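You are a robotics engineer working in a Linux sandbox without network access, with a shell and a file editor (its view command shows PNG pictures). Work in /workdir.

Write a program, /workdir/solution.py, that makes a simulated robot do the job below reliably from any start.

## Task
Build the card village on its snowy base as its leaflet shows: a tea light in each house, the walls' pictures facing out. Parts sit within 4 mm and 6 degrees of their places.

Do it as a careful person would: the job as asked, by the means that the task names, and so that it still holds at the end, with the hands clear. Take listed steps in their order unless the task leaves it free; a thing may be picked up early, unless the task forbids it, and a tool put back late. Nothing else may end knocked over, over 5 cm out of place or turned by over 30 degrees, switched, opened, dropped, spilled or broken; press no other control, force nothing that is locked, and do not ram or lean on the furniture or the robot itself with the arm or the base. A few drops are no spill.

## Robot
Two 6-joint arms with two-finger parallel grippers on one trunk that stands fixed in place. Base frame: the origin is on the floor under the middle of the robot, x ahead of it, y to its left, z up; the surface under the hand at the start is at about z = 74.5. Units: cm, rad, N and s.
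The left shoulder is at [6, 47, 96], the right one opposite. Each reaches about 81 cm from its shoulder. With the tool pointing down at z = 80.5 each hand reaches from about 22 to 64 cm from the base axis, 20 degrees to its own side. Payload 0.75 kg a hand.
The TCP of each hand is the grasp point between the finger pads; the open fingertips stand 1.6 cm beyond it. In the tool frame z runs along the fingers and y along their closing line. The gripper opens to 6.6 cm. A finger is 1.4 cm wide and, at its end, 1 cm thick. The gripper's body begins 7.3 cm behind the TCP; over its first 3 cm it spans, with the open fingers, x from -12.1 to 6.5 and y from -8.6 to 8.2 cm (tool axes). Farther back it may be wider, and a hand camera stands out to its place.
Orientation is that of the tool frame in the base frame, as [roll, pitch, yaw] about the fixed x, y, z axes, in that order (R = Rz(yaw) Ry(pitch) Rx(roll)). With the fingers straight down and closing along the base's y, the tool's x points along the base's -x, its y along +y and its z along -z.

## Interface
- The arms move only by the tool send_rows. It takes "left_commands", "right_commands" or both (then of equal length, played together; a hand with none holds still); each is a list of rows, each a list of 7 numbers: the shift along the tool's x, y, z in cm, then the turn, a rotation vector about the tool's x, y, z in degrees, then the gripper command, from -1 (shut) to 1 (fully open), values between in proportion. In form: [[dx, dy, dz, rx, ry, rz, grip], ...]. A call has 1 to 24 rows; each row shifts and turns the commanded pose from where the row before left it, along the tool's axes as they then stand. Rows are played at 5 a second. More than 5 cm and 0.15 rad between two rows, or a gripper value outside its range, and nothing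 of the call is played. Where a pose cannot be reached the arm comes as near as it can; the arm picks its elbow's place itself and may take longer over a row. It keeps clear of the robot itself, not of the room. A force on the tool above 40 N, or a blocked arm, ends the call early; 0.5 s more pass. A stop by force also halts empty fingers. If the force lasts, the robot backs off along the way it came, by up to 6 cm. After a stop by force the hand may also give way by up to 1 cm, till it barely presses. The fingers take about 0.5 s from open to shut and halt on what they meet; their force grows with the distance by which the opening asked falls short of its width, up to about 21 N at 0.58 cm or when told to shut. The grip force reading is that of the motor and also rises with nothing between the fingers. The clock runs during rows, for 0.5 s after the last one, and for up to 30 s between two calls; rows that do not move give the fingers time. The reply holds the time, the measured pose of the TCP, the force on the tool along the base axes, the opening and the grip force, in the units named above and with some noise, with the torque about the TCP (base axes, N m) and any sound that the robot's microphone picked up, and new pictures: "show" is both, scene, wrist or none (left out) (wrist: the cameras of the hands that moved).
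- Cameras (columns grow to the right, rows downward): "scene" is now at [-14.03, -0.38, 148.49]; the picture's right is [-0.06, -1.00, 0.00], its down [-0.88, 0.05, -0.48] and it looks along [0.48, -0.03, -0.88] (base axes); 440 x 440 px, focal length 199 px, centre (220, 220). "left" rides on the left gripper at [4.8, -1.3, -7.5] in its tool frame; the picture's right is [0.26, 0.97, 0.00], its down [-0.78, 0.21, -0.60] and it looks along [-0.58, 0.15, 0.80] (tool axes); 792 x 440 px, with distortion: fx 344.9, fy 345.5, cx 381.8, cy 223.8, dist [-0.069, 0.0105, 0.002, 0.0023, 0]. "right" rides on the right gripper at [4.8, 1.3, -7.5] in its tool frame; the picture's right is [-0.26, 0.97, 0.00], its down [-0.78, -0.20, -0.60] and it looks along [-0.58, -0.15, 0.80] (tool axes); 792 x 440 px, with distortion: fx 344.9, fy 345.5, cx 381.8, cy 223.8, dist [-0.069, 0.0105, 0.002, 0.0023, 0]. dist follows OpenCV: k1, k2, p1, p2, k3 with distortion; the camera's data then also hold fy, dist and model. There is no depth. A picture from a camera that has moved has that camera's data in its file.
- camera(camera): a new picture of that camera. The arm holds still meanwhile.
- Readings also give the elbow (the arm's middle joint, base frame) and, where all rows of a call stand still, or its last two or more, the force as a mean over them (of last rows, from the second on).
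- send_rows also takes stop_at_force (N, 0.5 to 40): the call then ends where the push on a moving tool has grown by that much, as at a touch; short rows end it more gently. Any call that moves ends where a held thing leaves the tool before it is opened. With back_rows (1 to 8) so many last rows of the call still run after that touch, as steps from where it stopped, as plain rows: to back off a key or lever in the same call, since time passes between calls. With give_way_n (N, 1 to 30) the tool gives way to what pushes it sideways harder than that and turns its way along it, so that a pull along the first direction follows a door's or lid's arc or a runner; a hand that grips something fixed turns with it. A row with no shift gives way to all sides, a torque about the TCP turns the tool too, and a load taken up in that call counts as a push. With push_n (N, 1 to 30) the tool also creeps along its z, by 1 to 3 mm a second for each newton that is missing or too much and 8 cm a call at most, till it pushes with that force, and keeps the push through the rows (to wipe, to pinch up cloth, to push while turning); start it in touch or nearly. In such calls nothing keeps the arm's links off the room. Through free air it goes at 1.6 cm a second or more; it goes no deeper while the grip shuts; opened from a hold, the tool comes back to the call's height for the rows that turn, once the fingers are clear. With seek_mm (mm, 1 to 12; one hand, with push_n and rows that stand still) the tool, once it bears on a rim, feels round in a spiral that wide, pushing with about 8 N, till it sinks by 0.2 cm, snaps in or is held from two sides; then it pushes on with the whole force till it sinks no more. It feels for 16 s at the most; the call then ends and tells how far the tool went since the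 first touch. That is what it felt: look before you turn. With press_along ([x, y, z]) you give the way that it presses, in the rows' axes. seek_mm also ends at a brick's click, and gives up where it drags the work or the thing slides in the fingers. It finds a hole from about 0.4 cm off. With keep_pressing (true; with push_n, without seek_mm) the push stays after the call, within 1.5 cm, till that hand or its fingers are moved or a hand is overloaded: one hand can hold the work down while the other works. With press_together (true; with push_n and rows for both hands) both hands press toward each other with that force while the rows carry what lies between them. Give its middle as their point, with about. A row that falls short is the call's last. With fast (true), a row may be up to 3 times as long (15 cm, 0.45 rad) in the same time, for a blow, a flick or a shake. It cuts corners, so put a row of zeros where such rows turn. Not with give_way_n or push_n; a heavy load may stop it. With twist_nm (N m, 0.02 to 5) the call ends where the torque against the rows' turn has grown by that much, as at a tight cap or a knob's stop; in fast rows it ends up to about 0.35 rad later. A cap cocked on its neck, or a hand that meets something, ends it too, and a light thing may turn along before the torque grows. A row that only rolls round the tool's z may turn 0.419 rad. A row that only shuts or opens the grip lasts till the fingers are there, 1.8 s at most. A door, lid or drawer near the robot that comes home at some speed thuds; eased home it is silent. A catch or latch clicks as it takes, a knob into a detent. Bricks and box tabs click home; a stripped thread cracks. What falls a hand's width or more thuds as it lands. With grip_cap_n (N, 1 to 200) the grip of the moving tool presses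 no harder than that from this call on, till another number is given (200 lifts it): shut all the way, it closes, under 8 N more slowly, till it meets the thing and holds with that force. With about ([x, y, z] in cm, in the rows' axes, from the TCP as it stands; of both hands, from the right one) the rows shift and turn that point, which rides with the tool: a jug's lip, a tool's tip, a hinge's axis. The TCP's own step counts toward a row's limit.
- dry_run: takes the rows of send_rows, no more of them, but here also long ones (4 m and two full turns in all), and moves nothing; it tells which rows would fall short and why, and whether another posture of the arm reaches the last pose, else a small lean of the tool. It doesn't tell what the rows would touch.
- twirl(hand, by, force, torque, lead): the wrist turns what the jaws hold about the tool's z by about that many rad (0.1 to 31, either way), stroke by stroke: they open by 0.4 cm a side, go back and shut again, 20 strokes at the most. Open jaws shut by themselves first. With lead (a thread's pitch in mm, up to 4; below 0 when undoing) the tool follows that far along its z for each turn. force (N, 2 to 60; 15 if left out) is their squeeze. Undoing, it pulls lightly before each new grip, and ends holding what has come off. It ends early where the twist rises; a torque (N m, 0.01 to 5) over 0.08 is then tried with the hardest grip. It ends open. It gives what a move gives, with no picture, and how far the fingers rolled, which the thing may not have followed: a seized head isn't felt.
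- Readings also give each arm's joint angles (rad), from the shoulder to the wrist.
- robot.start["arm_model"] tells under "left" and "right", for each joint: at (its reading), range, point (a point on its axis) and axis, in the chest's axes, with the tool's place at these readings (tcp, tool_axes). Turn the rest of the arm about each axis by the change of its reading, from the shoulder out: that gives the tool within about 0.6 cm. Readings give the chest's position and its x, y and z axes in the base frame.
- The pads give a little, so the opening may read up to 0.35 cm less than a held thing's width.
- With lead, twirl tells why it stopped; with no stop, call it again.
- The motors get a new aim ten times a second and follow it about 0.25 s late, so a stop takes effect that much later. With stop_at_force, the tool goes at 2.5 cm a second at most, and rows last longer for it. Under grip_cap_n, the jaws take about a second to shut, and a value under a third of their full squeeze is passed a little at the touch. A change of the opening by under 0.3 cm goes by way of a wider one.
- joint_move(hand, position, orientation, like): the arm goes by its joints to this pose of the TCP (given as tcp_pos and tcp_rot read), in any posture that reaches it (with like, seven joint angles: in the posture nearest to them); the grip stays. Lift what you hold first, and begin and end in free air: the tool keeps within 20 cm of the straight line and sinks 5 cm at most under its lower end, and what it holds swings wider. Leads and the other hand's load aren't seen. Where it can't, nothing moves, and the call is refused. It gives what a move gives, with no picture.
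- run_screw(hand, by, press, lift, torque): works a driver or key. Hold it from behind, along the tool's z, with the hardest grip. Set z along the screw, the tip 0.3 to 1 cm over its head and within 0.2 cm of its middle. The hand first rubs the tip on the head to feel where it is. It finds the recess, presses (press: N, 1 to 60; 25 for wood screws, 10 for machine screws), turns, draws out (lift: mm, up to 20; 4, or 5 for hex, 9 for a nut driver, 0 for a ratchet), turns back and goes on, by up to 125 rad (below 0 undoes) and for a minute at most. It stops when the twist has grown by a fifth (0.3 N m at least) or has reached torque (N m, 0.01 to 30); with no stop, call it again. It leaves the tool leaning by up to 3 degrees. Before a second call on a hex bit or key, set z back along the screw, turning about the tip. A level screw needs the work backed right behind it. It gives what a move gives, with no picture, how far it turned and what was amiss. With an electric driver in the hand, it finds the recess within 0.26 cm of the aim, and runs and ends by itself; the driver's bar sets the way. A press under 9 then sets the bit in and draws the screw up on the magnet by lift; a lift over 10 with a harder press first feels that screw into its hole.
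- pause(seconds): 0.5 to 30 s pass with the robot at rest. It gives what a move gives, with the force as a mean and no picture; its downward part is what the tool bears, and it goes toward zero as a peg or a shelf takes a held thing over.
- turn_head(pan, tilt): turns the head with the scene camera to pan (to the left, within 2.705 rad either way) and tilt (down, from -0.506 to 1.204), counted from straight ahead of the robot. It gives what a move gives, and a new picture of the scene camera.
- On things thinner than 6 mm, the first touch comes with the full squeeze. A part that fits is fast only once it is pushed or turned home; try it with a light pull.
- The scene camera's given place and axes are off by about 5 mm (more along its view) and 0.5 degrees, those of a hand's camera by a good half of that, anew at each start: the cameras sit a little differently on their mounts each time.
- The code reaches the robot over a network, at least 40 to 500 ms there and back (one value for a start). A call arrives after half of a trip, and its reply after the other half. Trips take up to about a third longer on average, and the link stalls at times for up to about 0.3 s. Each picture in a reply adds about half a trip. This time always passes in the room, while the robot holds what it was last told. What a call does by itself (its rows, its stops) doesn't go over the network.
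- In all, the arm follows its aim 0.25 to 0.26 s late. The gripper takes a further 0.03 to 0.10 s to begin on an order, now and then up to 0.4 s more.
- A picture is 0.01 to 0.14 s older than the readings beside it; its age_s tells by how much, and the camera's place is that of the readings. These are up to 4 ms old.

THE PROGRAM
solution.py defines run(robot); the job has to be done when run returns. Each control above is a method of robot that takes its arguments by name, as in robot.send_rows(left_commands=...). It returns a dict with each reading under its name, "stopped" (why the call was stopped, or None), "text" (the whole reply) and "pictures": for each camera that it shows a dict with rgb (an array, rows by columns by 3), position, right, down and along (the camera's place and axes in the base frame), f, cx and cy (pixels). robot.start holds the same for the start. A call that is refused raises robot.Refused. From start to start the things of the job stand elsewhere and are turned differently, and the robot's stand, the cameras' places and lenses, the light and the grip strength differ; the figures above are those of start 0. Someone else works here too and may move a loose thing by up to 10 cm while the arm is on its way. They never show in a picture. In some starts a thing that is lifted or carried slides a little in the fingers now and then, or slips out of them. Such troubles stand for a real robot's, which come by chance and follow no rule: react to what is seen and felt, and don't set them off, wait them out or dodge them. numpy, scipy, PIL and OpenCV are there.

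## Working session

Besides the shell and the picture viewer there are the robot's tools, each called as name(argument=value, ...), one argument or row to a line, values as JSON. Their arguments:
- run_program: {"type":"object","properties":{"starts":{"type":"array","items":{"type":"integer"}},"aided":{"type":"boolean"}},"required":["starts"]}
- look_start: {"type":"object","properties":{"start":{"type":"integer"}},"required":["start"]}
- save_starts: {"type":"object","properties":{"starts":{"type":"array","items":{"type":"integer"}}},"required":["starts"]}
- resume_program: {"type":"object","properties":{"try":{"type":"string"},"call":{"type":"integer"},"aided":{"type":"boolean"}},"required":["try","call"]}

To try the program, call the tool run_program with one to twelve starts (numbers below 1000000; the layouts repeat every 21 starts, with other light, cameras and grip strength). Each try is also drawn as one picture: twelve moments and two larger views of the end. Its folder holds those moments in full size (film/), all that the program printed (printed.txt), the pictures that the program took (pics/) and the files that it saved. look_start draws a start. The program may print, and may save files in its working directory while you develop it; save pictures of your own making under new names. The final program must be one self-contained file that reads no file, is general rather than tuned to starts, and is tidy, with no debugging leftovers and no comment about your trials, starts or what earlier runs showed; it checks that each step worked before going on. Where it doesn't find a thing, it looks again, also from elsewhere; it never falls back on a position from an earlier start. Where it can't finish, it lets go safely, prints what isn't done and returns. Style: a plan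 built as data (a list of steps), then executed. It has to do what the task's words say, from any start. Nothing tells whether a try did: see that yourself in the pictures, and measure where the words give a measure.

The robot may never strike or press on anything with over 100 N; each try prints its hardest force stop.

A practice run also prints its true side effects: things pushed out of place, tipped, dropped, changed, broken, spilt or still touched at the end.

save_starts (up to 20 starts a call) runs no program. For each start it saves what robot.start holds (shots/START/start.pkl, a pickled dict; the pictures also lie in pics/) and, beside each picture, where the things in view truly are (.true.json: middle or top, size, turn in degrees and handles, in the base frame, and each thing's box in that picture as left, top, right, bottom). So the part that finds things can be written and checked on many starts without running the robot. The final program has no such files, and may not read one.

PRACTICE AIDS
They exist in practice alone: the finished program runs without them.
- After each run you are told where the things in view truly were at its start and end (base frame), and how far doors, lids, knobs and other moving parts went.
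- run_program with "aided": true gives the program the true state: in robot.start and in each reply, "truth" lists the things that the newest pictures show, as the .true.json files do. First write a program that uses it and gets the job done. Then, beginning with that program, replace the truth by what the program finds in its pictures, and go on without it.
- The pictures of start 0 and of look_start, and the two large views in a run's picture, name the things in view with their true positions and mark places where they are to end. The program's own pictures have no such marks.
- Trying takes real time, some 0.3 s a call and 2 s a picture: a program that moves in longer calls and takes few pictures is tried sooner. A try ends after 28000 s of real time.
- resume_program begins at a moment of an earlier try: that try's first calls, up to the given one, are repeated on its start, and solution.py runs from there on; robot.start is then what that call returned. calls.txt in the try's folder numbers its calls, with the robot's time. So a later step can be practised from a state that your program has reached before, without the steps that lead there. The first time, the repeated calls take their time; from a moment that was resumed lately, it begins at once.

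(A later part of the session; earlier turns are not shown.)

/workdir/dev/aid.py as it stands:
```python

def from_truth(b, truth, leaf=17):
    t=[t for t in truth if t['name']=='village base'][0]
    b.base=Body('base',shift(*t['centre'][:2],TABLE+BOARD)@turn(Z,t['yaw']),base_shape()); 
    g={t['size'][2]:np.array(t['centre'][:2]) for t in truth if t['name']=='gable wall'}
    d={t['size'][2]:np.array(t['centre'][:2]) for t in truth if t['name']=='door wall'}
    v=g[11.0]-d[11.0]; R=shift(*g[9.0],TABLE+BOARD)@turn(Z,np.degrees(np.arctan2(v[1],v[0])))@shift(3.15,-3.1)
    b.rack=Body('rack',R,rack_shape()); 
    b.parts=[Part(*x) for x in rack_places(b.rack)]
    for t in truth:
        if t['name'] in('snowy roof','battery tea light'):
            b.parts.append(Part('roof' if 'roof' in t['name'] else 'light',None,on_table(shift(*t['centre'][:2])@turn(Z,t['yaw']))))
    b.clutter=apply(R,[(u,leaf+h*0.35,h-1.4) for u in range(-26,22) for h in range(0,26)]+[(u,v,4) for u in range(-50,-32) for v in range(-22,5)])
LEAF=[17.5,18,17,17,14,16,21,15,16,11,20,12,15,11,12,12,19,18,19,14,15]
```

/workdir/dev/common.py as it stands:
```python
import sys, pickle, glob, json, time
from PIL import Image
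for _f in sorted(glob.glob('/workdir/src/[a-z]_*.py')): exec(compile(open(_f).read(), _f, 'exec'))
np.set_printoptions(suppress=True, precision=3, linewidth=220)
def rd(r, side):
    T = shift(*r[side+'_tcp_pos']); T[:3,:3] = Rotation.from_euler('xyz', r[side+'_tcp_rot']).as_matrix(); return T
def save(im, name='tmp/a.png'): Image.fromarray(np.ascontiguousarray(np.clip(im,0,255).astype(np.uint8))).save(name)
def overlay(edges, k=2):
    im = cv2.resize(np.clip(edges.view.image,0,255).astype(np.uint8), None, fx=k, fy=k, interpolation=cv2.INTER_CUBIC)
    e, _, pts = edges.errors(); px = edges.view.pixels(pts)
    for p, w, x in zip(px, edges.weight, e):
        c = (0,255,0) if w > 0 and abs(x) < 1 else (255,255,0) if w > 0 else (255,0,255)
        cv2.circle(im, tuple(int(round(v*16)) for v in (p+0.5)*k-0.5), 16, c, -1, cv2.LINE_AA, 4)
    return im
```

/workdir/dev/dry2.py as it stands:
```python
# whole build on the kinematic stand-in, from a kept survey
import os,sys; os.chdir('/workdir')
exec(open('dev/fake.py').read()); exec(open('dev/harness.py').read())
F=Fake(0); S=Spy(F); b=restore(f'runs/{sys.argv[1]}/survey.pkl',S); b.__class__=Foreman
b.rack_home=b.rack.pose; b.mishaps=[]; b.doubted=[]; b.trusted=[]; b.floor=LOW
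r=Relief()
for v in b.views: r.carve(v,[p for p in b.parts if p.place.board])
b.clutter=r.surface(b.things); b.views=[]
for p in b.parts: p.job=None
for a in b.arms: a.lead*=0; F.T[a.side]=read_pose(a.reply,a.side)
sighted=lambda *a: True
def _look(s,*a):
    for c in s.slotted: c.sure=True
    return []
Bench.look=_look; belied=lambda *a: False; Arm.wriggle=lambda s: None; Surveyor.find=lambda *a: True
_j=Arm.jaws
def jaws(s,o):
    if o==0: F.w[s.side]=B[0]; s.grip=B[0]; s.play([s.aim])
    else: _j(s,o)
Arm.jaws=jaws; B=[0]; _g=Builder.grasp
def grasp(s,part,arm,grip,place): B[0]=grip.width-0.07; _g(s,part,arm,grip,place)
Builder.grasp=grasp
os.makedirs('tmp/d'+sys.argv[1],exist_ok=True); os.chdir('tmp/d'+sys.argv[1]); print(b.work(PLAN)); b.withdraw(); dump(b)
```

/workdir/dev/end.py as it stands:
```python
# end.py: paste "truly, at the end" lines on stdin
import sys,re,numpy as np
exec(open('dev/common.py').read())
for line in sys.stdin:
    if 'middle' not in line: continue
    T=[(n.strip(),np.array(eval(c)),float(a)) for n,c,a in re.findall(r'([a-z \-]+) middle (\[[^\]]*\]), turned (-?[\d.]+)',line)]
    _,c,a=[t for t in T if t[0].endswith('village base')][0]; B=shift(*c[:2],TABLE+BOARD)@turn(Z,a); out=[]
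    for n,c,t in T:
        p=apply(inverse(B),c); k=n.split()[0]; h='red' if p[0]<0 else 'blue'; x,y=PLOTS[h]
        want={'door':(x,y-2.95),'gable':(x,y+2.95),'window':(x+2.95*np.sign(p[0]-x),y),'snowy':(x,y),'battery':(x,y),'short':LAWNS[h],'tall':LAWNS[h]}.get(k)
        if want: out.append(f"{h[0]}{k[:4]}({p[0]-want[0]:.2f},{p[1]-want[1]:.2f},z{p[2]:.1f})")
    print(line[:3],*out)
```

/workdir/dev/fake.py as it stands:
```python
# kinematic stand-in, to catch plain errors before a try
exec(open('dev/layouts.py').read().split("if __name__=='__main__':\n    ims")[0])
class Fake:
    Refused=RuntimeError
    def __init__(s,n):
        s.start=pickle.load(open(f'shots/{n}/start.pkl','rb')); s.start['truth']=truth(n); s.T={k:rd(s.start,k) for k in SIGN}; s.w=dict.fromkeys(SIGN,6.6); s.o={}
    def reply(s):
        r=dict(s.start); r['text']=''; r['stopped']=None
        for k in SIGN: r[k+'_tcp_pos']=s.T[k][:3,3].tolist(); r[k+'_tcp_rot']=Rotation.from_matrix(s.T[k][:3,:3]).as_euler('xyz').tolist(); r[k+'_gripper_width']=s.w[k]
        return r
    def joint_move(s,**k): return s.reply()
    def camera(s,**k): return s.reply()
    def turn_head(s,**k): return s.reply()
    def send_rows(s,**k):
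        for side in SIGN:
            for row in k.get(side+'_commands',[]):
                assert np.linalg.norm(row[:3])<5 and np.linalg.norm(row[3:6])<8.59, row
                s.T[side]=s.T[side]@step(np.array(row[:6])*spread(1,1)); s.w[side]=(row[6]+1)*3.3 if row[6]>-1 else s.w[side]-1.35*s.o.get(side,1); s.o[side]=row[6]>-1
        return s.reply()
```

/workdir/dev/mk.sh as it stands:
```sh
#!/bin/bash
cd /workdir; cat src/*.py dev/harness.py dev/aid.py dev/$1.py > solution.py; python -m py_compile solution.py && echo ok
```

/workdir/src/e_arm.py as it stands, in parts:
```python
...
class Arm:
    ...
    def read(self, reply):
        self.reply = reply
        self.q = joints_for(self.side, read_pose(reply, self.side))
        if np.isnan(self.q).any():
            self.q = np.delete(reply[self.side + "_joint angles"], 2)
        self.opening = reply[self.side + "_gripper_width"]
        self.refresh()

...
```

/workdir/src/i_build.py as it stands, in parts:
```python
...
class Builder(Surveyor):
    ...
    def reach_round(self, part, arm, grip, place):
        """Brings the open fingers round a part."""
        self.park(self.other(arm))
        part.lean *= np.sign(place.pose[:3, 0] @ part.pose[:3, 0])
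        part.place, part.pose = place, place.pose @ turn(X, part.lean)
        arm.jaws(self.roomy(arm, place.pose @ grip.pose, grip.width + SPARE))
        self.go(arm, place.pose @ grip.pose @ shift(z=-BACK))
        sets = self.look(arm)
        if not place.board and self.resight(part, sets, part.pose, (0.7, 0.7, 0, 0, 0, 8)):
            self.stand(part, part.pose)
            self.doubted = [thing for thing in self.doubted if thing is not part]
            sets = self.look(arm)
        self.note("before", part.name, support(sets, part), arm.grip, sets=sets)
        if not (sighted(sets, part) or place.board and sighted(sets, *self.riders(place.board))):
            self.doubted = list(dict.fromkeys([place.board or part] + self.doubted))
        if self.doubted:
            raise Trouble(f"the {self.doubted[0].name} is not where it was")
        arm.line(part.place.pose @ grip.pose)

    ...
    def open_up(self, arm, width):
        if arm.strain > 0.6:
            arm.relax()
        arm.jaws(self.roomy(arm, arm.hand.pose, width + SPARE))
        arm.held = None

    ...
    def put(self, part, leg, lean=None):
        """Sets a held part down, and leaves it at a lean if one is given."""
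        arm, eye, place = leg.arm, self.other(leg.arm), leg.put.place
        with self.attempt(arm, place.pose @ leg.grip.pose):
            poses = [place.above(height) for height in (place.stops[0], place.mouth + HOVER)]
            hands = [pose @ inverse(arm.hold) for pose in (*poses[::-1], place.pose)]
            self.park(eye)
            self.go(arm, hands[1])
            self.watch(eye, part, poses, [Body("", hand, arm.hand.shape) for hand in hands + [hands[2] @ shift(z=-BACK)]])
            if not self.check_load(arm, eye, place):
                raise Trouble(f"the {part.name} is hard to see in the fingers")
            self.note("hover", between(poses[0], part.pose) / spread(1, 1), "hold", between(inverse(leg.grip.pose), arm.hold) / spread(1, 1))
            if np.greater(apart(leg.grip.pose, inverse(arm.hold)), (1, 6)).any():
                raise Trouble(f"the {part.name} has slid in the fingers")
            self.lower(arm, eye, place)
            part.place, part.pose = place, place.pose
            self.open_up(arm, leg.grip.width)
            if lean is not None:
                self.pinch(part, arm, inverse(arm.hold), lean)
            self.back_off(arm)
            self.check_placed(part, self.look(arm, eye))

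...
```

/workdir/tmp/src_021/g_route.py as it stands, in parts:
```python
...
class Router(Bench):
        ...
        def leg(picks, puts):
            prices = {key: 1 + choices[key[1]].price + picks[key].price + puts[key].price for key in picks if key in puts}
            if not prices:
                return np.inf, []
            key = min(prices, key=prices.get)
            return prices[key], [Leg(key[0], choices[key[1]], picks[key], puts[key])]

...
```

```bash
cd /workdir && sed -i 's/Surveyor.find=lambda \*a: True/Surveyor.find=lambda *a,**k: True/' dev/dry2.py && ((time python dev/dry2.py 021_start22 > tmp/d22.txt 2>&1) 2>&1 | grep real & (time python dev/dry2.py 021_start4 > tmp/d4.txt 2>&1) 2>&1 | grep real; wait); tail -n 8 tmp/d22.txt; tail -n 8 tmp/d4.txt; for s in 22 4; do grep -E "LEG|PLUMB|TOW|schedule|TROUBLE" tmp/d021_start$s/notes.txt | cut -c1-120; done
```

```text
real	4m44.247s
real	5m39.489s
Setback: the roof sits askew
Setback: the roof sits askew
Setback: the roof sits askew
Setback: the roof sits askew
Setback: the roof sits askew
Setback: the roof sits askew
False
calls 781 real 338 pic 1 move 0 cpu 329 MB 230
Setback: the roof sits askew
Setback: the roof sits askew
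Setback: the roof sits askew
Setback: the roof sits askew
Setback: the roof sits askew
Setback: the roof sits askew
False
calls 807 real 283 pic 1 move 0 cpu 273 MB 230
2 schedule None
2 TOW red door right [-1.49 -3.60 -0.00 -0.00 0.00 -5.00]
15 schedule ['light:1.5', 'light:1.7']
15 LEG light left [-0.28 0.00 -2.33 0.00 15.00 0.00]
31 LEG light right [0.63 0.00 -2.31 0.00 -35.00 0.00]
50 schedule ['blue door:1.0', 'red door:1.1', 'red gable:1.3', 'blue gable:2.1']
50 LEG blue door left [-0.00 0.00 -8.50 0.00 0.00 0.00]
72 LEG red door left [-0.00 0.00 -6.50 0.00 -20.00 0.00]
93 LEG red gable left [-0.00 0.00 -6.50 31.26 -0.00 -177.27]
116 LEG blue gable right [-0.00 0.00 -8.50 0.00 15.00 0.00]
136 LEG blue gable right [-0.00 0.00 -8.50 0.00 -10.00 0.00]
157 schedule ['red window:1.1', 'red window:3.3', 'blue window:1.0', 'blue window:2.3']
157 LEG red window left [-0.00 0.00 -4.60 0.00 0.00 0.00]
181 LEG red window right [-1.30 0.00 -5.23 38.96 -0.00 -175.73]
205 LEG blue window left [-0.00 0.00 -6.60 0.00 0.00 0.00]
230 LEG blue window right [-0.00 0.00 -6.60 -61.56 0.00 -169.14]
251 LEG blue window right [-0.00 0.00 -6.60 0.00 0.00 0.00]
276 PLUMB red door left 5.00 0 [-0.00 0.00 -7.20 0.00 0.00 0.00]
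286 PLUMB blue door right 5.00 0 [-0.00 0.00 -9.20 0.00 0.00 0.00]
296 PLUMB red gable left 5.00 0 [-0.00 0.00 -7.20 0.00 0.00 0.00]
306 PLUMB blue gable left 5.00 0 [-0.12 0.00 -9.19 0.00 10.00 0.00]
312 schedule ['roof:1.0', 'roof:1.0']
312 LEG roof left [-0.00 0.00 -5.80 -0.00 0.00 -90.00]
330 TROUBLE the roof sits askew
330 schedule ['roof:1.0', 'roof:1.3']
330 LEG roof left [-0.00 0.21 -5.83 7.85 7.85 -89.75]
348 TROUBLE the roof sits askew
348 schedule ['roof:1.0', 'roof:1.0']
348 LEG roof left [-0.00 -0.31 -5.82 -11.77 -11.77 -89.44]
368 TROUBLE the roof sits askew
368 schedule ['roof:1.1', 'roof:1.3']
368 LEG roof left [0.21 0.00 -6.08 0.00 -10.00 0.00]
385 TROUBLE the roof sits askew
385 schedule ['roof:1.1', 'roof:1.0']
385 LEG roof left [-0.21 0.00 -6.08 0.00 10.00 0.00]
403 TROUBLE the roof sits askew
403 schedule ['roof:1.1', 'roof:1.3']
403 LEG roof left [-0.21 0.00 -6.08 0.00 10.00 0.00]
421 TROUBLE the roof sits askew
421 schedule ['roof:1.3', 'roof:1.0']
421 LEG roof left [-0.00 -0.69 -5.68 -27.41 -27.41 -86.94]
439 TROUBLE the roof sits askew
439 schedule ['roof:1.3', 'roof:1.3']
439 LEG roof right [-0.51 0.00 -6.03 0.00 25.00 0.00]
457 TROUBLE the roof sits askew
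457 schedule ['roof:1.4', 'roof:1.0']
457 LEG roof right [0.51 0.00 -6.03 0.00 -25.00 0.00]
476 TROUBLE the roof sits askew
476 schedule ['roof:1.5', 'roof:1.3']
476 LEG roof right [-0.00 0.85 -5.54 35.18 35.18 -84.92]
495 TROUBLE the roof sits askew
495 schedule ['roof:1.4', 'roof:1.0']
495 LEG roof right [-0.00 -0.85 -5.54 -35.18 -35.18 -84.92]
513 TROUBLE the roof sits askew
513 schedule ['roof:1.5', 'roof:1.3']
513 LEG roof left [-0.00 0.77 -5.62 31.30 31.30 -85.99]
535 TROUBLE the roof sits askew
535 schedule ['roof:1.8', 'roof:1.0']
535 LEG roof left [0.77 0.00 -5.87 0.00 -40.00 0.00]
552 TROUBLE the roof sits askew
552 schedule ['roof:1.9', 'roof:1.3']
552 LEG roof left [-0.00 -0.10 -5.82 -3.93 -3.93 -89.94]
570 TROUBLE the roof sits askew
570 schedule ['roof:1.9', 'roof:1.0']
570 LEG roof left [-0.85 0.00 -5.79 0.00 45.00 0.00]
588 TROUBLE the roof sits askew
588 schedule ['roof:1.0', 'roof:1.1']
588 LEG roof right [-0.00 -0.10 -5.82 -3.93 -3.93 -89.94]
607 TROUBLE the roof sits askew
607 schedule ['roof:1.1', 'roof:1.1']
607 LEG roof right [-0.00 0.10 -5.82 3.93 3.93 -89.94]
625 TROUBLE the roof sits askew
625 schedule ['roof:1.1', 'roof:1.1']
625 LEG roof left [-0.21 0.00 -6.08 0.00 10.00 0.00]
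645 TROUBLE the roof sits askew
645 schedule ['roof:1.1', 'roof:1.2']
645 LEG roof right [0.21 0.00 -6.08 0.00 -10.00 0.00]
663 TROUBLE the roof sits askew
663 schedule ['roof:1.2', 'roof:1.5']
663 LEG roof left [-0.00 0.51 -5.78 19.61 19.61 -88.44]
681 TROUBLE the roof sits askew
681 schedule ['roof:1.4', 'roof:1.5']
681 LEG roof right [-0.60 0.00 -5.99 0.00 30.00 0.00]
698 TROUBLE the roof sits askew
698 schedule ['roof:1.5', 'roof:1.5']
698 LEG roof right [-0.00 -0.77 -5.62 -31.30 -31.30 -85.99]
715 TROUBLE the roof sits askew
715 schedule ['roof:1.5', 'roof:1.5']
715 LEG roof left [-0.00 -0.77 -5.62 -31.30 -31.30 -85.99]
735 TROUBLE the roof sits askew
735 schedule ['roof:1.5', 'roof:1.9']
735 LEG roof right [-0.00 0.85 -5.54 35.18 35.18 -84.92]
753 TROUBLE the roof sits askew
753 schedule ['roof:1.6', 'roof:1.9']
753 LEG roof left [0.41 0.00 -6.06 0.00 -20.00 0.00]
774 TROUBLE the roof sits askew
2 schedule ['light:1.5', 'light:1.5']
2 LEG light left [-0.28 0.00 -2.33 0.00 15.00 0.00]
17 LEG light right [-0.28 0.00 -2.33 0.00 15.00 0.00]
36 schedule ['blue door:1.4', 'blue gable:1.5', 'red door:2.2', 'red gable:3.2']
36 LEG blue door left [-0.00 0.00 -8.50 0.00 -5.00 0.00]
59 LEG blue gable right [-0.00 0.00 -8.50 -54.13 0.00 -171.67]
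83 LEG red door right [-0.00 0.00 -6.50 0.00 30.00 0.00]
101 LEG red door right [-0.00 0.00 -6.50 0.00 0.00 0.00]
123 LEG red gable left [0.54 0.00 -6.95 76.07 -0.00 -163.14]
143 LEG red gable left [-0.00 0.00 -6.50 0.00 -15.00 0.00]
165 schedule None
165 TOW blue window left [1.36 -2.48 0.00 0.00 0.00 0.00]
179 schedule ['red window:1.1', 'red window:2.7', 'blue window:1.8', 'blue window:2.5']
179 LEG red window right [-0.00 0.00 -4.60 0.00 0.00 0.00]
201 LEG red window left [1.36 0.00 -5.26 0.00 20.00 0.00]
225 LEG blue window left [-0.62 0.00 -7.28 0.00 -15.00 0.00]
247 LEG blue window right [-0.00 0.00 -6.60 -61.56 0.00 -169.14]
268 LEG blue window right [-0.00 0.00 -6.60 0.00 -5.00 0.00]
293 PLUMB red door right 5.00 0 [-0.00 0.00 -7.20 0.00 0.00 0.00]
302 PLUMB blue door left 5.00 0 [-0.06 0.00 -9.20 0.00 5.00 0.00]
312 PLUMB red gable right 5.00 0 [-0.00 0.00 -7.20 0.00 0.00 0.00]
322 PLUMB blue gable left 5.00 0 [-0.00 0.00 -9.20 0.00 0.00 0.00]
332 schedule ['roof:1.0', 'roof:1.0']
332 LEG roof right [-0.00 0.00 -5.80 -0.00 0.00 -90.00]
350 TROUBLE the roof sits askew
350 schedule ['roof:1.1', 'roof:1.2']
350 LEG roof right [-0.00 -0.31 -5.82 -11.77 -11.77 -89.44]
368 TROUBLE the roof sits askew
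368 schedule ['roof:1.2', 'roof:1.0']
368 LEG roof right [-0.31 0.00 -6.07 0.00 15.00 0.00]
385 TROUBLE the roof sits askew
385 schedule ['roof:1.2', 'roof:1.2']
385 LEG roof right [0.31 0.00 -6.07 0.00 -15.00 0.00]
404 TROUBLE the roof sits askew
404 schedule ['roof:1.3', 'roof:1.0']
404 LEG roof left [0.41 0.00 -6.06 0.00 -20.00 0.00]
423 TROUBLE the roof sits askew
423 schedule ['roof:1.2', 'roof:1.2']
423 LEG roof right [-0.00 0.21 -5.83 7.85 7.85 -89.75]
441 TROUBLE the roof sits askew
441 schedule ['roof:1.2', 'roof:1.0']
441 LEG roof left [-0.41 0.00 -6.06 0.00 20.00 0.00]
462 TROUBLE the roof sits askew
462 schedule ['roof:1.3', 'roof:1.6']
462 LEG roof right [-0.21 0.00 -6.08 0.00 10.00 0.00]
483 TROUBLE the roof sits askew
483 schedule ['roof:1.5', 'roof:1.0']
483 LEG roof right [-0.00 0.85 -5.54 35.18 35.18 -84.92]
501 TROUBLE the roof sits askew
501 schedule ['roof:1.6', 'roof:1.6']
501 LEG roof left [-0.00 0.85 -5.54 35.18 35.18 -84.92]
521 TROUBLE the roof sits askew
521 schedule ['roof:1.6', 'roof:1.0']
521 LEG roof left [-0.00 -0.85 -5.54 -35.18 -35.18 -84.92]
539 TROUBLE the roof sits askew
539 schedule ['roof:1.6', 'roof:1.6']
539 LEG roof right [-0.00 -0.85 -5.54 -35.18 -35.18 -84.92]
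560 TROUBLE the roof sits askew
560 schedule ['roof:1.9', 'roof:1.0']
560 LEG roof right [0.77 0.00 -5.87 0.00 -40.00 0.00]
578 TROUBLE the roof sits askew
578 schedule ['roof:1.0', 'roof:1.0']
578 LEG roof left [-0.00 0.00 -5.80 -0.00 0.00 -90.00]
596 TROUBLE the roof sits askew
596 schedule ['roof:1.0', 'roof:1.0']
596 LEG roof right [-0.00 0.00 -5.80 -0.00 0.00 -90.00]
615 TROUBLE the roof sits askew
615 schedule ['roof:1.0', 'roof:1.2']
615 LEG roof left [-0.00 0.00 -5.80 -0.00 0.00 -90.00]
635 TROUBLE the roof sits askew
635 schedule ['roof:1.1', 'roof:1.2']
635 LEG roof left [0.10 0.00 -6.07 0.00 -5.00 0.00]
652 TROUBLE the roof sits askew
652 schedule ['roof:1.1', 'roof:1.2']
652 LEG roof left [-0.10 0.00 -6.07 0.00 5.00 0.00]
669 TROUBLE the roof sits askew
669 schedule ['roof:1.2', 'roof:1.4']
669 LEG roof right [-0.10 0.00 -6.07 0.00 5.00 0.00]
688 TROUBLE the roof sits askew
688 schedule ['roof:1.4', 'roof:1.4']
688 LEG roof left [-0.00 -0.77 -5.62 -31.30 -31.30 -85.99]
705 TROUBLE the roof sits askew
705 schedule ['roof:1.4', 'roof:1.6']
705 LEG roof right [-0.00 -0.77 -5.62 -31.30 -31.30 -85.99]
724 TROUBLE the roof sits askew
724 schedule ['roof:1.6', 'roof:1.6']
724 LEG roof right [-0.00 0.85 -5.54 35.18 35.18 -84.92]
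742 TROUBLE the roof sits askew
742 schedule ['roof:1.6', 'roof:1.7']
742 LEG roof right [0.21 0.00 -6.08 0.00 -10.00 0.00]
761 TROUBLE the roof sits askew
761 schedule ['roof:1.6', 'roof:1.7']
761 LEG roof left [-0.00 0.92 -5.46 39.04 39.04 -83.72]
783 TROUBLE the roof sits askew
783 schedule ['roof:1.7', 'roof:2.0']
783 LEG roof left [-0.77 0.00 -5.87 0.00 40.00 0.00]
802 TROUBLE the roof sits askew
```

```bash
cd /workdir && python - <<'E'
def sub(f,a,b):
    s=open(f).read(); assert s.count(a)==1,(f,a); open(f,'w').write(s.replace(a,b))
sub('src/i_build.py','''            part.place, part.pose = place, place.pose
            self.open_up(arm, leg.grip.width)
''','''            self.open_up(arm, leg.grip.width)
            part.place, part.pose = place, place.pose
''')
E
(python dev/dry2.py 021_start24 > tmp/d24.txt 2>&1 & python dev/dry2.py 021_start13 > tmp/d13.txt 2>&1; wait); tail -n 3 tmp/d24.txt; tail -n 3 tmp/d13.txt; for s in 24 13; do grep -E "PLUMB|TOW|schedule|TROUBLE" tmp/d021_start$s/notes.txt | cut -c1-100 | head -20; done
```

```text
True
calls 441 real 132 pic 0 move 0 cpu 131 MB 228
True
calls 476 real 124 pic 0 move 0 cpu 124 MB 229
2 schedule ['light:1.5', 'light:1.5']
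40 schedule None
40 TOW blue window right [0.52 -3.56 0.00 0.00 0.00 10.00]
53 schedule ['red door:1.0', 'blue gable:1.0', 'blue door:1.4', 'red gable:2.2']
162 schedule ['blue window:1.1', 'blue window:1.2', 'red window:1.4', 'red window:2.9']
275 PLUMB red door right 5.00 0 [-0.00 0.00 -7.20 0.00 0.00 0.00]
286 PLUMB blue door right 5.00 0 [-0.00 0.00 -9.20 0.00 0.00 0.00]
292 PLUMB red gable right 5.00 0 [-0.00 0.00 -7.20 0.00 0.00 0.00]
299 PLUMB blue gable right 5.00 0 [-0.00 0.00 -9.20 0.00 0.00 0.00]
305 schedule ['roof:1.0', 'roof:1.2']
340 schedule ['short:1.0', 'short:1.1']
385 schedule ['tall:1.5', 'tall:2.2']
2 schedule ['light:1.5', 'light:1.5']
37 schedule None
37 TOW red door right [2.96 -2.45 -0.00 -0.00 -0.00 5.00]
49 schedule ['red door:1.0', 'blue gable:1.0', 'blue door:1.3', 'red gable:2.3']
165 schedule ['blue window:1.2', 'blue window:1.5', 'red window:1.0', 'red window:5.4']
305 PLUMB red door right 5.00 0 [-0.00 0.00 -7.20 0.00 0.00 0.00]
315 PLUMB blue door right 5.00 0 [-0.00 0.00 -9.20 0.00 0.00 0.00]
321 PLUMB red gable right 5.00 0 [-0.00 0.00 -7.20 0.00 0.00 0.00]
329 PLUMB blue gable right 5.00 0 [-0.00 0.00 -9.20 0.00 0.00 0.00]
335 schedule ['roof:1.0', 'roof:1.2']
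369 schedule ['short:1.0', 'short:1.3']
417 schedule ['tall:1.5', 'tall:3.0']
```

```bash
cd /workdir && dev/mk.sh e17
```

```text
ok
```

run_program(
  starts=[42,44,45,25,31],
)

```text
start 42: the program ran to its end; ended at 2294 s after 824 calls; force stops 0; side effects: none; picture: runs/022_start42/film.png
truly, at the start (base frame, cm): village base middle [36.4, -2.8, 75.4], turned -81.0 degrees; battery tea light middle [64.0, 9.4, 76.3], turned 20.0 degrees; snowy roof middle [41.1, 21.0, 77.5], turned -87.0 degrees; door wall middle [49.8, -6.3, 79.6], turned -90.0 degrees; gable wall middle [56.1, 0.0, 79.6], turned -90.0 degrees; window wall middle [50.0, 18.9, 78.0], turned -90.0 degrees; window wall middle [49.7, -23.1, 78.0], turned -90.0 degrees; battery tea light middle [32.0, -27.8, 76.3], turned -111.0 degrees; snowy roof middle [40.5, -25.5, 77.5], turned -95.0 degrees; door wall middle [56.2, 16.8, 80.6], turned -90.0 degrees; gable wall middle [56.0, -16.8, 80.6], turned -90.0 degrees; window wall middle [56.0, -8.4, 79.0], turned -90.0 degrees; window wall middle [49.9, 2.1, 79.0], turned -90.0 degrees; short fir half middle [50.0, 10.5, 78.5], turned -90.0 degrees; tall fir half middle [56.1, 8.4, 79.7], turned -90.0 degrees; short fir half middle [49.8, -14.7, 78.5], turned -90.0 degrees
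truly, at the end (base frame, cm): village base middle [36.4, -2.8, 75.4], turned -81.0 degrees; snowy roof middle [36.9, 2.3, 83.3], turned 99.0 degrees; door wall middle [33.9, 1.8, 79.6], turned -82.0 degrees; snowy roof middle [38.5, -7.5, 85.3], turned 99.0 degrees; door wall middle [35.4, -7.9, 80.6], turned -81.0 degrees; gable wall middle [41.3, -7.0, 80.6], turned 99.0 degrees; window wall middle [37.9, -4.5, 79.0], turned -171.0 degrees; short fir half middle [32.3, 9.4, 78.5], turned -81.0 degrees; tall fir half middle [32.3, 9.4, 80.6], turned 9.0 degrees; short fir half middle [36.2, -15.5, 78.5], turned 99.0 degrees; tall fir half middle [36.2, -15.5, 80.6], turned 11.0 degrees; hook-backed envelope middle [37.2, -36.8, 75.9], turned -90.0 degrees; envelope rest middle [41.5, -36.8, 75.1], turned 0.0 degrees; folded red t-shirt middle [47.0, 37.2, 77.6], turned -103.0 degrees; hook-backed envelope middle [45.8, -36.8, 75.9], turned -90.0 degrees; scored flipbook cover middle [42.0, -48.0, 75.1], turned to 6.9 degrees (shut 90.0, open 0.0)
truly, parts that move: scored flipbook cover turns from 90 (shut) to 0 (open) degrees: 6.9 at the start, 6.9 to 6.9 on the way, 6.9 at the end
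The village is built.
calls 824 real 2421 pic 332 move 1751 cpu 290 MB 291

start 44: the program ran to its end; ended at 2398 s after 915 calls; force stops 0; side effects: none; picture: runs/022_start44/film.png
truly, at the start (base frame, cm): village base middle [34.2, -14.3, 75.4], turned -90.0 degrees; battery tea light middle [28.3, 10.6, 76.3], turned 54.0 degrees; snowy roof middle [37.0, 9.6, 77.5], turned -99.0 degrees; door wall middle [52.7, -17.8, 79.6], turned -89.0 degrees; gable wall middle [58.8, -11.3, 79.6], turned -89.0 degrees; window wall middle [52.4, 7.4, 78.0], turned -89.0 degrees; window wall middle [52.9, -34.6, 78.0], turned -89.0 degrees; battery tea light middle [45.6, -15.2, 76.3], turned 81.0 degrees; snowy roof middle [67.3, -22.7, 77.5], turned 172.0 degrees; door wall middle [58.6, 5.5, 80.6], turned -89.0 degrees; gable wall middle [59.0, -28.1, 80.6], turned -89.0 degrees; window wall middle [58.9, -19.7, 79.0], turned -89.0 degrees; window wall middle [52.6, -9.4, 79.0], turned -89.0 degrees; short fir half middle [52.5, -1.0, 78.5], turned -89.0 degrees; tall fir half middle [58.7, -2.9, 79.7], turned -89.0 degrees; short fir half middle [52.8, -26.2, 78.5], turned -89.0 degrees
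truly, at the end (base frame, cm): village base middle [34.2, -14.2, 75.4], turned -90.0 degrees; snowy roof middle [35.4, -19.1, 85.3], turned -90.0 degrees; door wall middle [32.4, -9.3, 79.6], turned -90.0 degrees; snowy roof middle [35.4, -9.3, 83.3], turned 90.0 degrees; door wall middle [32.5, -19.1, 80.6], turned -90.0 degrees; gable wall middle [38.4, -19.1, 80.6], turned 90.0 degrees; window wall middle [35.5, -22.0, 79.0], turned 0.0 degrees; window wall middle [35.5, -16.1, 79.0], turned -180.0 degrees; short fir half middle [31.9, -1.6, 78.5], turned -89.0 degrees; tall fir half middle [32.0, -26.9, 80.6], turned -180.0 degrees; short fir half middle [32.1, -26.9, 78.5], turned 90.0 degrees; hook-backed envelope middle [37.2, -46.8, 75.9], turned -90.0 degrees; folded red t-shirt middle [45.2, 28.5, 77.6], turned -89.0 degrees; folded red t-shirt middle [45.5, 28.9, 75.5], turned -91.0 degrees; envelope rest middle [41.5, -46.8, 75.1], turned 0.0 degrees; hook-backed envelope middle [45.8, -46.8, 75.9], turned -90.0 degrees
Setback: the right arm cannot go straight there
Setback: the fingers do not get round the roof
Setback: the fingers missed the roof
Setback: the roof is not where it was
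Setback: the right arm was stopped: out of reach
The village is built.
calls 915 real 2360 pic 320 move 1772 cpu 236 MB 290

start 45: the program ran to its end; ended at 2459 s after 829 calls; force stops 0; side effects: none; picture: runs/022_start45/film.png
truly, at the start (base frame, cm): village base middle [36.7, -12.3, 75.4], turned -96.0 degrees; battery tea light middle [33.2, 9.7, 76.3], turned 112.0 degrees; snowy roof middle [42.2, 11.2, 77.5], turned -90.0 degrees; door wall middle [52.9, -14.4, 79.6], turned -98.0 degrees; gable wall middle [59.9, -9.0, 79.6], turned -98.0 degrees; window wall middle [56.5, 10.5, 78.0], turned -98.0 degrees; window wall middle [50.4, -31.1, 78.0], turned -98.0 degrees; battery tea light middle [31.3, -35.8, 76.3], turned -17.0 degrees; snowy roof middle [42.2, -35.2, 77.5], turned -90.0 degrees; door wall middle [62.4, 7.6, 80.6], turned -98.0 degrees; gable wall middle [57.5, -25.6, 80.6], turned -98.0 degrees; window wall middle [58.7, -17.3, 79.0], turned -98.0 degrees; window wall middle [54.1, -6.1, 79.0], turned -98.0 degrees; short fir half middle [55.3, 2.2, 78.5], turned -98.0 degrees; tall fir half middle [61.1, -0.7, 79.7], turned -98.0 degrees; short fir half middle [51.6, -22.7, 78.5], turned -98.0 degrees
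truly, at the end (base frame, cm): village base middle [36.7, -12.4, 75.4], turned -96.0 degrees; snowy roof middle [38.4, -7.7, 83.3], turned -96.0 degrees; door wall middle [35.5, -7.4, 79.6], turned -96.0 degrees; gable wall middle [41.4, -8.0, 79.6], turned 84.0 degrees; window wall middle [38.7, -4.8, 78.0], turned 174.0 degrees; snowy roof middle [37.4, -17.5, 85.3], turned -96.0 degrees; door wall middle [34.5, -17.2, 80.6], turned -96.0 degrees; gable wall middle [40.3, -17.8, 80.6], turned 84.0 degrees; window wall middle [37.1, -20.4, 79.0], turned -6.0 degrees; short fir half middle [36.0, 0.3, 78.5], turned -96.0 degrees; tall fir half middle [35.9, 0.3, 80.6], turned 174.0 degrees; short fir half middle [33.3, -24.7, 78.5], turned -96.0 degrees; tall fir half middle [33.3, -24.7, 80.6], turned -5.0 degrees; folded red t-shirt middle [45.2, 28.5, 77.6], turned -89.0 degrees; hook-backed envelope middle [37.2, -46.8, 75.9], turned -90.0 degrees; folded red t-shirt middle [45.5, 28.9, 75.5], turned -91.0 degrees
Setback: the red window is not seen in the fingers
The village is built.
calls 829 real 2651 pic 365 move 1906 cpu 320 MB 289

start 25: the program ran to its end; ended at 3137 s after 1098 calls; force stops 0; side effects: none; picture: runs/022_start25/film.png
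truly, at the start (base frame, cm): village base middle [40.7, -2.2, 75.4], turned 97.0 degrees; battery tea light middle [28.7, 18.9, 76.3], turned -123.0 degrees; snowy roof middle [37.2, 20.4, 77.5], turned -96.0 degrees; door wall middle [53.4, -4.1, 79.6], turned -87.0 degrees; gable wall middle [59.2, 2.6, 79.6], turned -87.0 degrees; window wall middle [51.9, 21.0, 78.0], turned -87.0 degrees; window wall middle [54.4, -20.9, 78.0], turned -87.0 degrees; battery tea light middle [29.5, -35.8, 76.3], turned -56.0 degrees; snowy roof middle [42.0, -24.6, 77.5], turned -92.0 degrees; door wall middle [58.2, 19.4, 80.6], turned -87.0 degrees; gable wall middle [60.2, -14.2, 80.6], turned -87.0 degrees; window wall middle [59.7, -5.8, 79.0], turned -87.0 degrees; window wall middle [52.9, 4.2, 79.0], turned -87.0 degrees; short fir half middle [52.4, 12.6, 78.5], turned -87.0 degrees; tall fir half middle [58.7, 11.0, 79.7], turned -87.0 degrees; short fir half middle [53.9, -12.5, 78.5], turned -87.0 degrees
truly, at the end (base frame, cm): village base middle [40.2, -2.1, 75.4], turned 95.0 degrees; snowy roof middle [38.7, 2.7, 85.3], turned -84.0 degrees; gable wall middle [36.5, -7.3, 79.6], turned -84.0 degrees; snowy roof middle [39.5, -7.1, 83.3], turned 95.0 degrees; gable wall middle [35.6, 2.4, 80.6], turned -84.0 degrees; window wall middle [38.8, -0.3, 79.0], turned 5.0 degrees; short fir half middle [41.3, 10.7, 78.5], turned -85.0 degrees; tall fir half middle [41.3, 10.7, 80.6], turned -175.0 degrees; short fir half middle [43.6, -14.5, 78.5], turned -85.0 degrees; tall fir half middle [43.6, -14.5, 80.6], turned 5.0 degrees; hook-backed envelope middle [37.5, -37.2, 75.9], turned -90.0 degrees; envelope rest middle [41.8, -37.2, 75.1], turned 0.0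 degrees; folded red t-shirt middle [45.2, 38.5, 77.6], turned -89.0 degrees; hook-backed envelope middle [46.9, -33.9, 75.7], turned -73.0 degrees; folded red t-shirt middle [45.5, 38.9, 75.5], turned -91.0 degrees; scored flipbook cover middle [42.0, -48.0, 75.1], turned to 6.9 degrees (shut 90.0, open 0.0)
truly, parts that move: scored flipbook cover turns from 90 (shut) to 0 (open) degrees: 6.9 at the start, 6.9 to 6.9 on the way, 6.9 at the end
Setback: the right arm cannot go straight there
Setback: the blue window has slid in the fingers
Setback: the blue gable leans
Setback: the roof does not go in
The village is built.
calls 1098 real 3444 pic 473 move 2583 cpu 342 MB 292

start 31: the program ran to its end; ended at 2341 s after 826 calls; force stops 0; side effects: none; picture: runs/022_start31/film.png
truly, at the start (base frame, cm): village base middle [34.7, -8.8, 75.4], turned -96.0 degrees; battery tea light middle [36.9, 14.7, 76.3], turned -157.0 degrees; snowy roof middle [66.4, 11.4, 77.5], turned -156.0 degrees; door wall middle [51.9, -10.2, 79.6], turned -90.0 degrees; gable wall middle [58.1, -3.8, 79.6], turned -90.0 degrees; window wall middle [51.9, 15.0, 78.0], turned -90.0 degrees; window wall middle [51.9, -27.0, 78.0], turned -90.0 degrees; battery tea light middle [33.5, -34.8, 76.3], turned 86.0 degrees; snowy roof middle [43.1, -32.3, 77.5], turned 157.0 degrees; door wall middle [58.1, 13.0, 80.6], turned -90.0 degrees; gable wall middle [58.1, -20.6, 80.6], turned -90.0 degrees; window wall middle [58.1, -12.2, 79.0], turned -90.0 degrees; window wall middle [51.9, -1.8, 79.0], turned -90.0 degrees; short fir half middle [51.9, 6.6, 78.5], turned -90.0 degrees; tall fir half middle [58.1, 4.6, 79.7], turned -90.0 degrees;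 short fir half middle [51.9, -18.6, 78.5], turned -90.0 degrees
truly, at the end (base frame, cm): village base middle [34.8, -8.6, 75.4], turned -96.0 degrees; snowy roof middle [36.4, -3.8, 83.3], turned -97.0 degrees; door wall middle [33.6, -3.5, 79.6], turned -97.0 degrees; gable wall middle [39.4, -4.2, 79.6], turned 83.0 degrees; window wall middle [36.8, -0.9, 78.0], turned 174.0 degrees; snowy roof middle [35.4, -13.6, 85.3], turned 83.0 degrees; door wall middle [32.5, -13.2, 80.6], turned -96.0 degrees; window wall middle [35.7, -10.6, 79.0], turned 174.0 degrees; short fir half middle [33.9, 4.2, 78.5], turned -96.0 degrees; tall fir half middle [33.9, 4.3, 80.6], turned -6.0 degrees; short fir half middle [31.3, -20.8, 78.5], turned 84.0 degrees; tall fir half middle [31.3, -20.9, 80.6], turned -5.0 degrees; hook-backed envelope middle [37.2, -41.8, 75.9], turned -90.0 degrees; folded red t-shirt middle [45.2, 33.5, 77.6], turned -89.0 degrees; envelope rest middle [41.5, -41.8, 75.1], turned 0.0 degrees; folded red t-shirt middle [45.5, 34.0, 75.5], turned -91.0 degrees
The village is built.
calls 826 real 2555 pic 341 move 1820 cpu 341 MB 292
```

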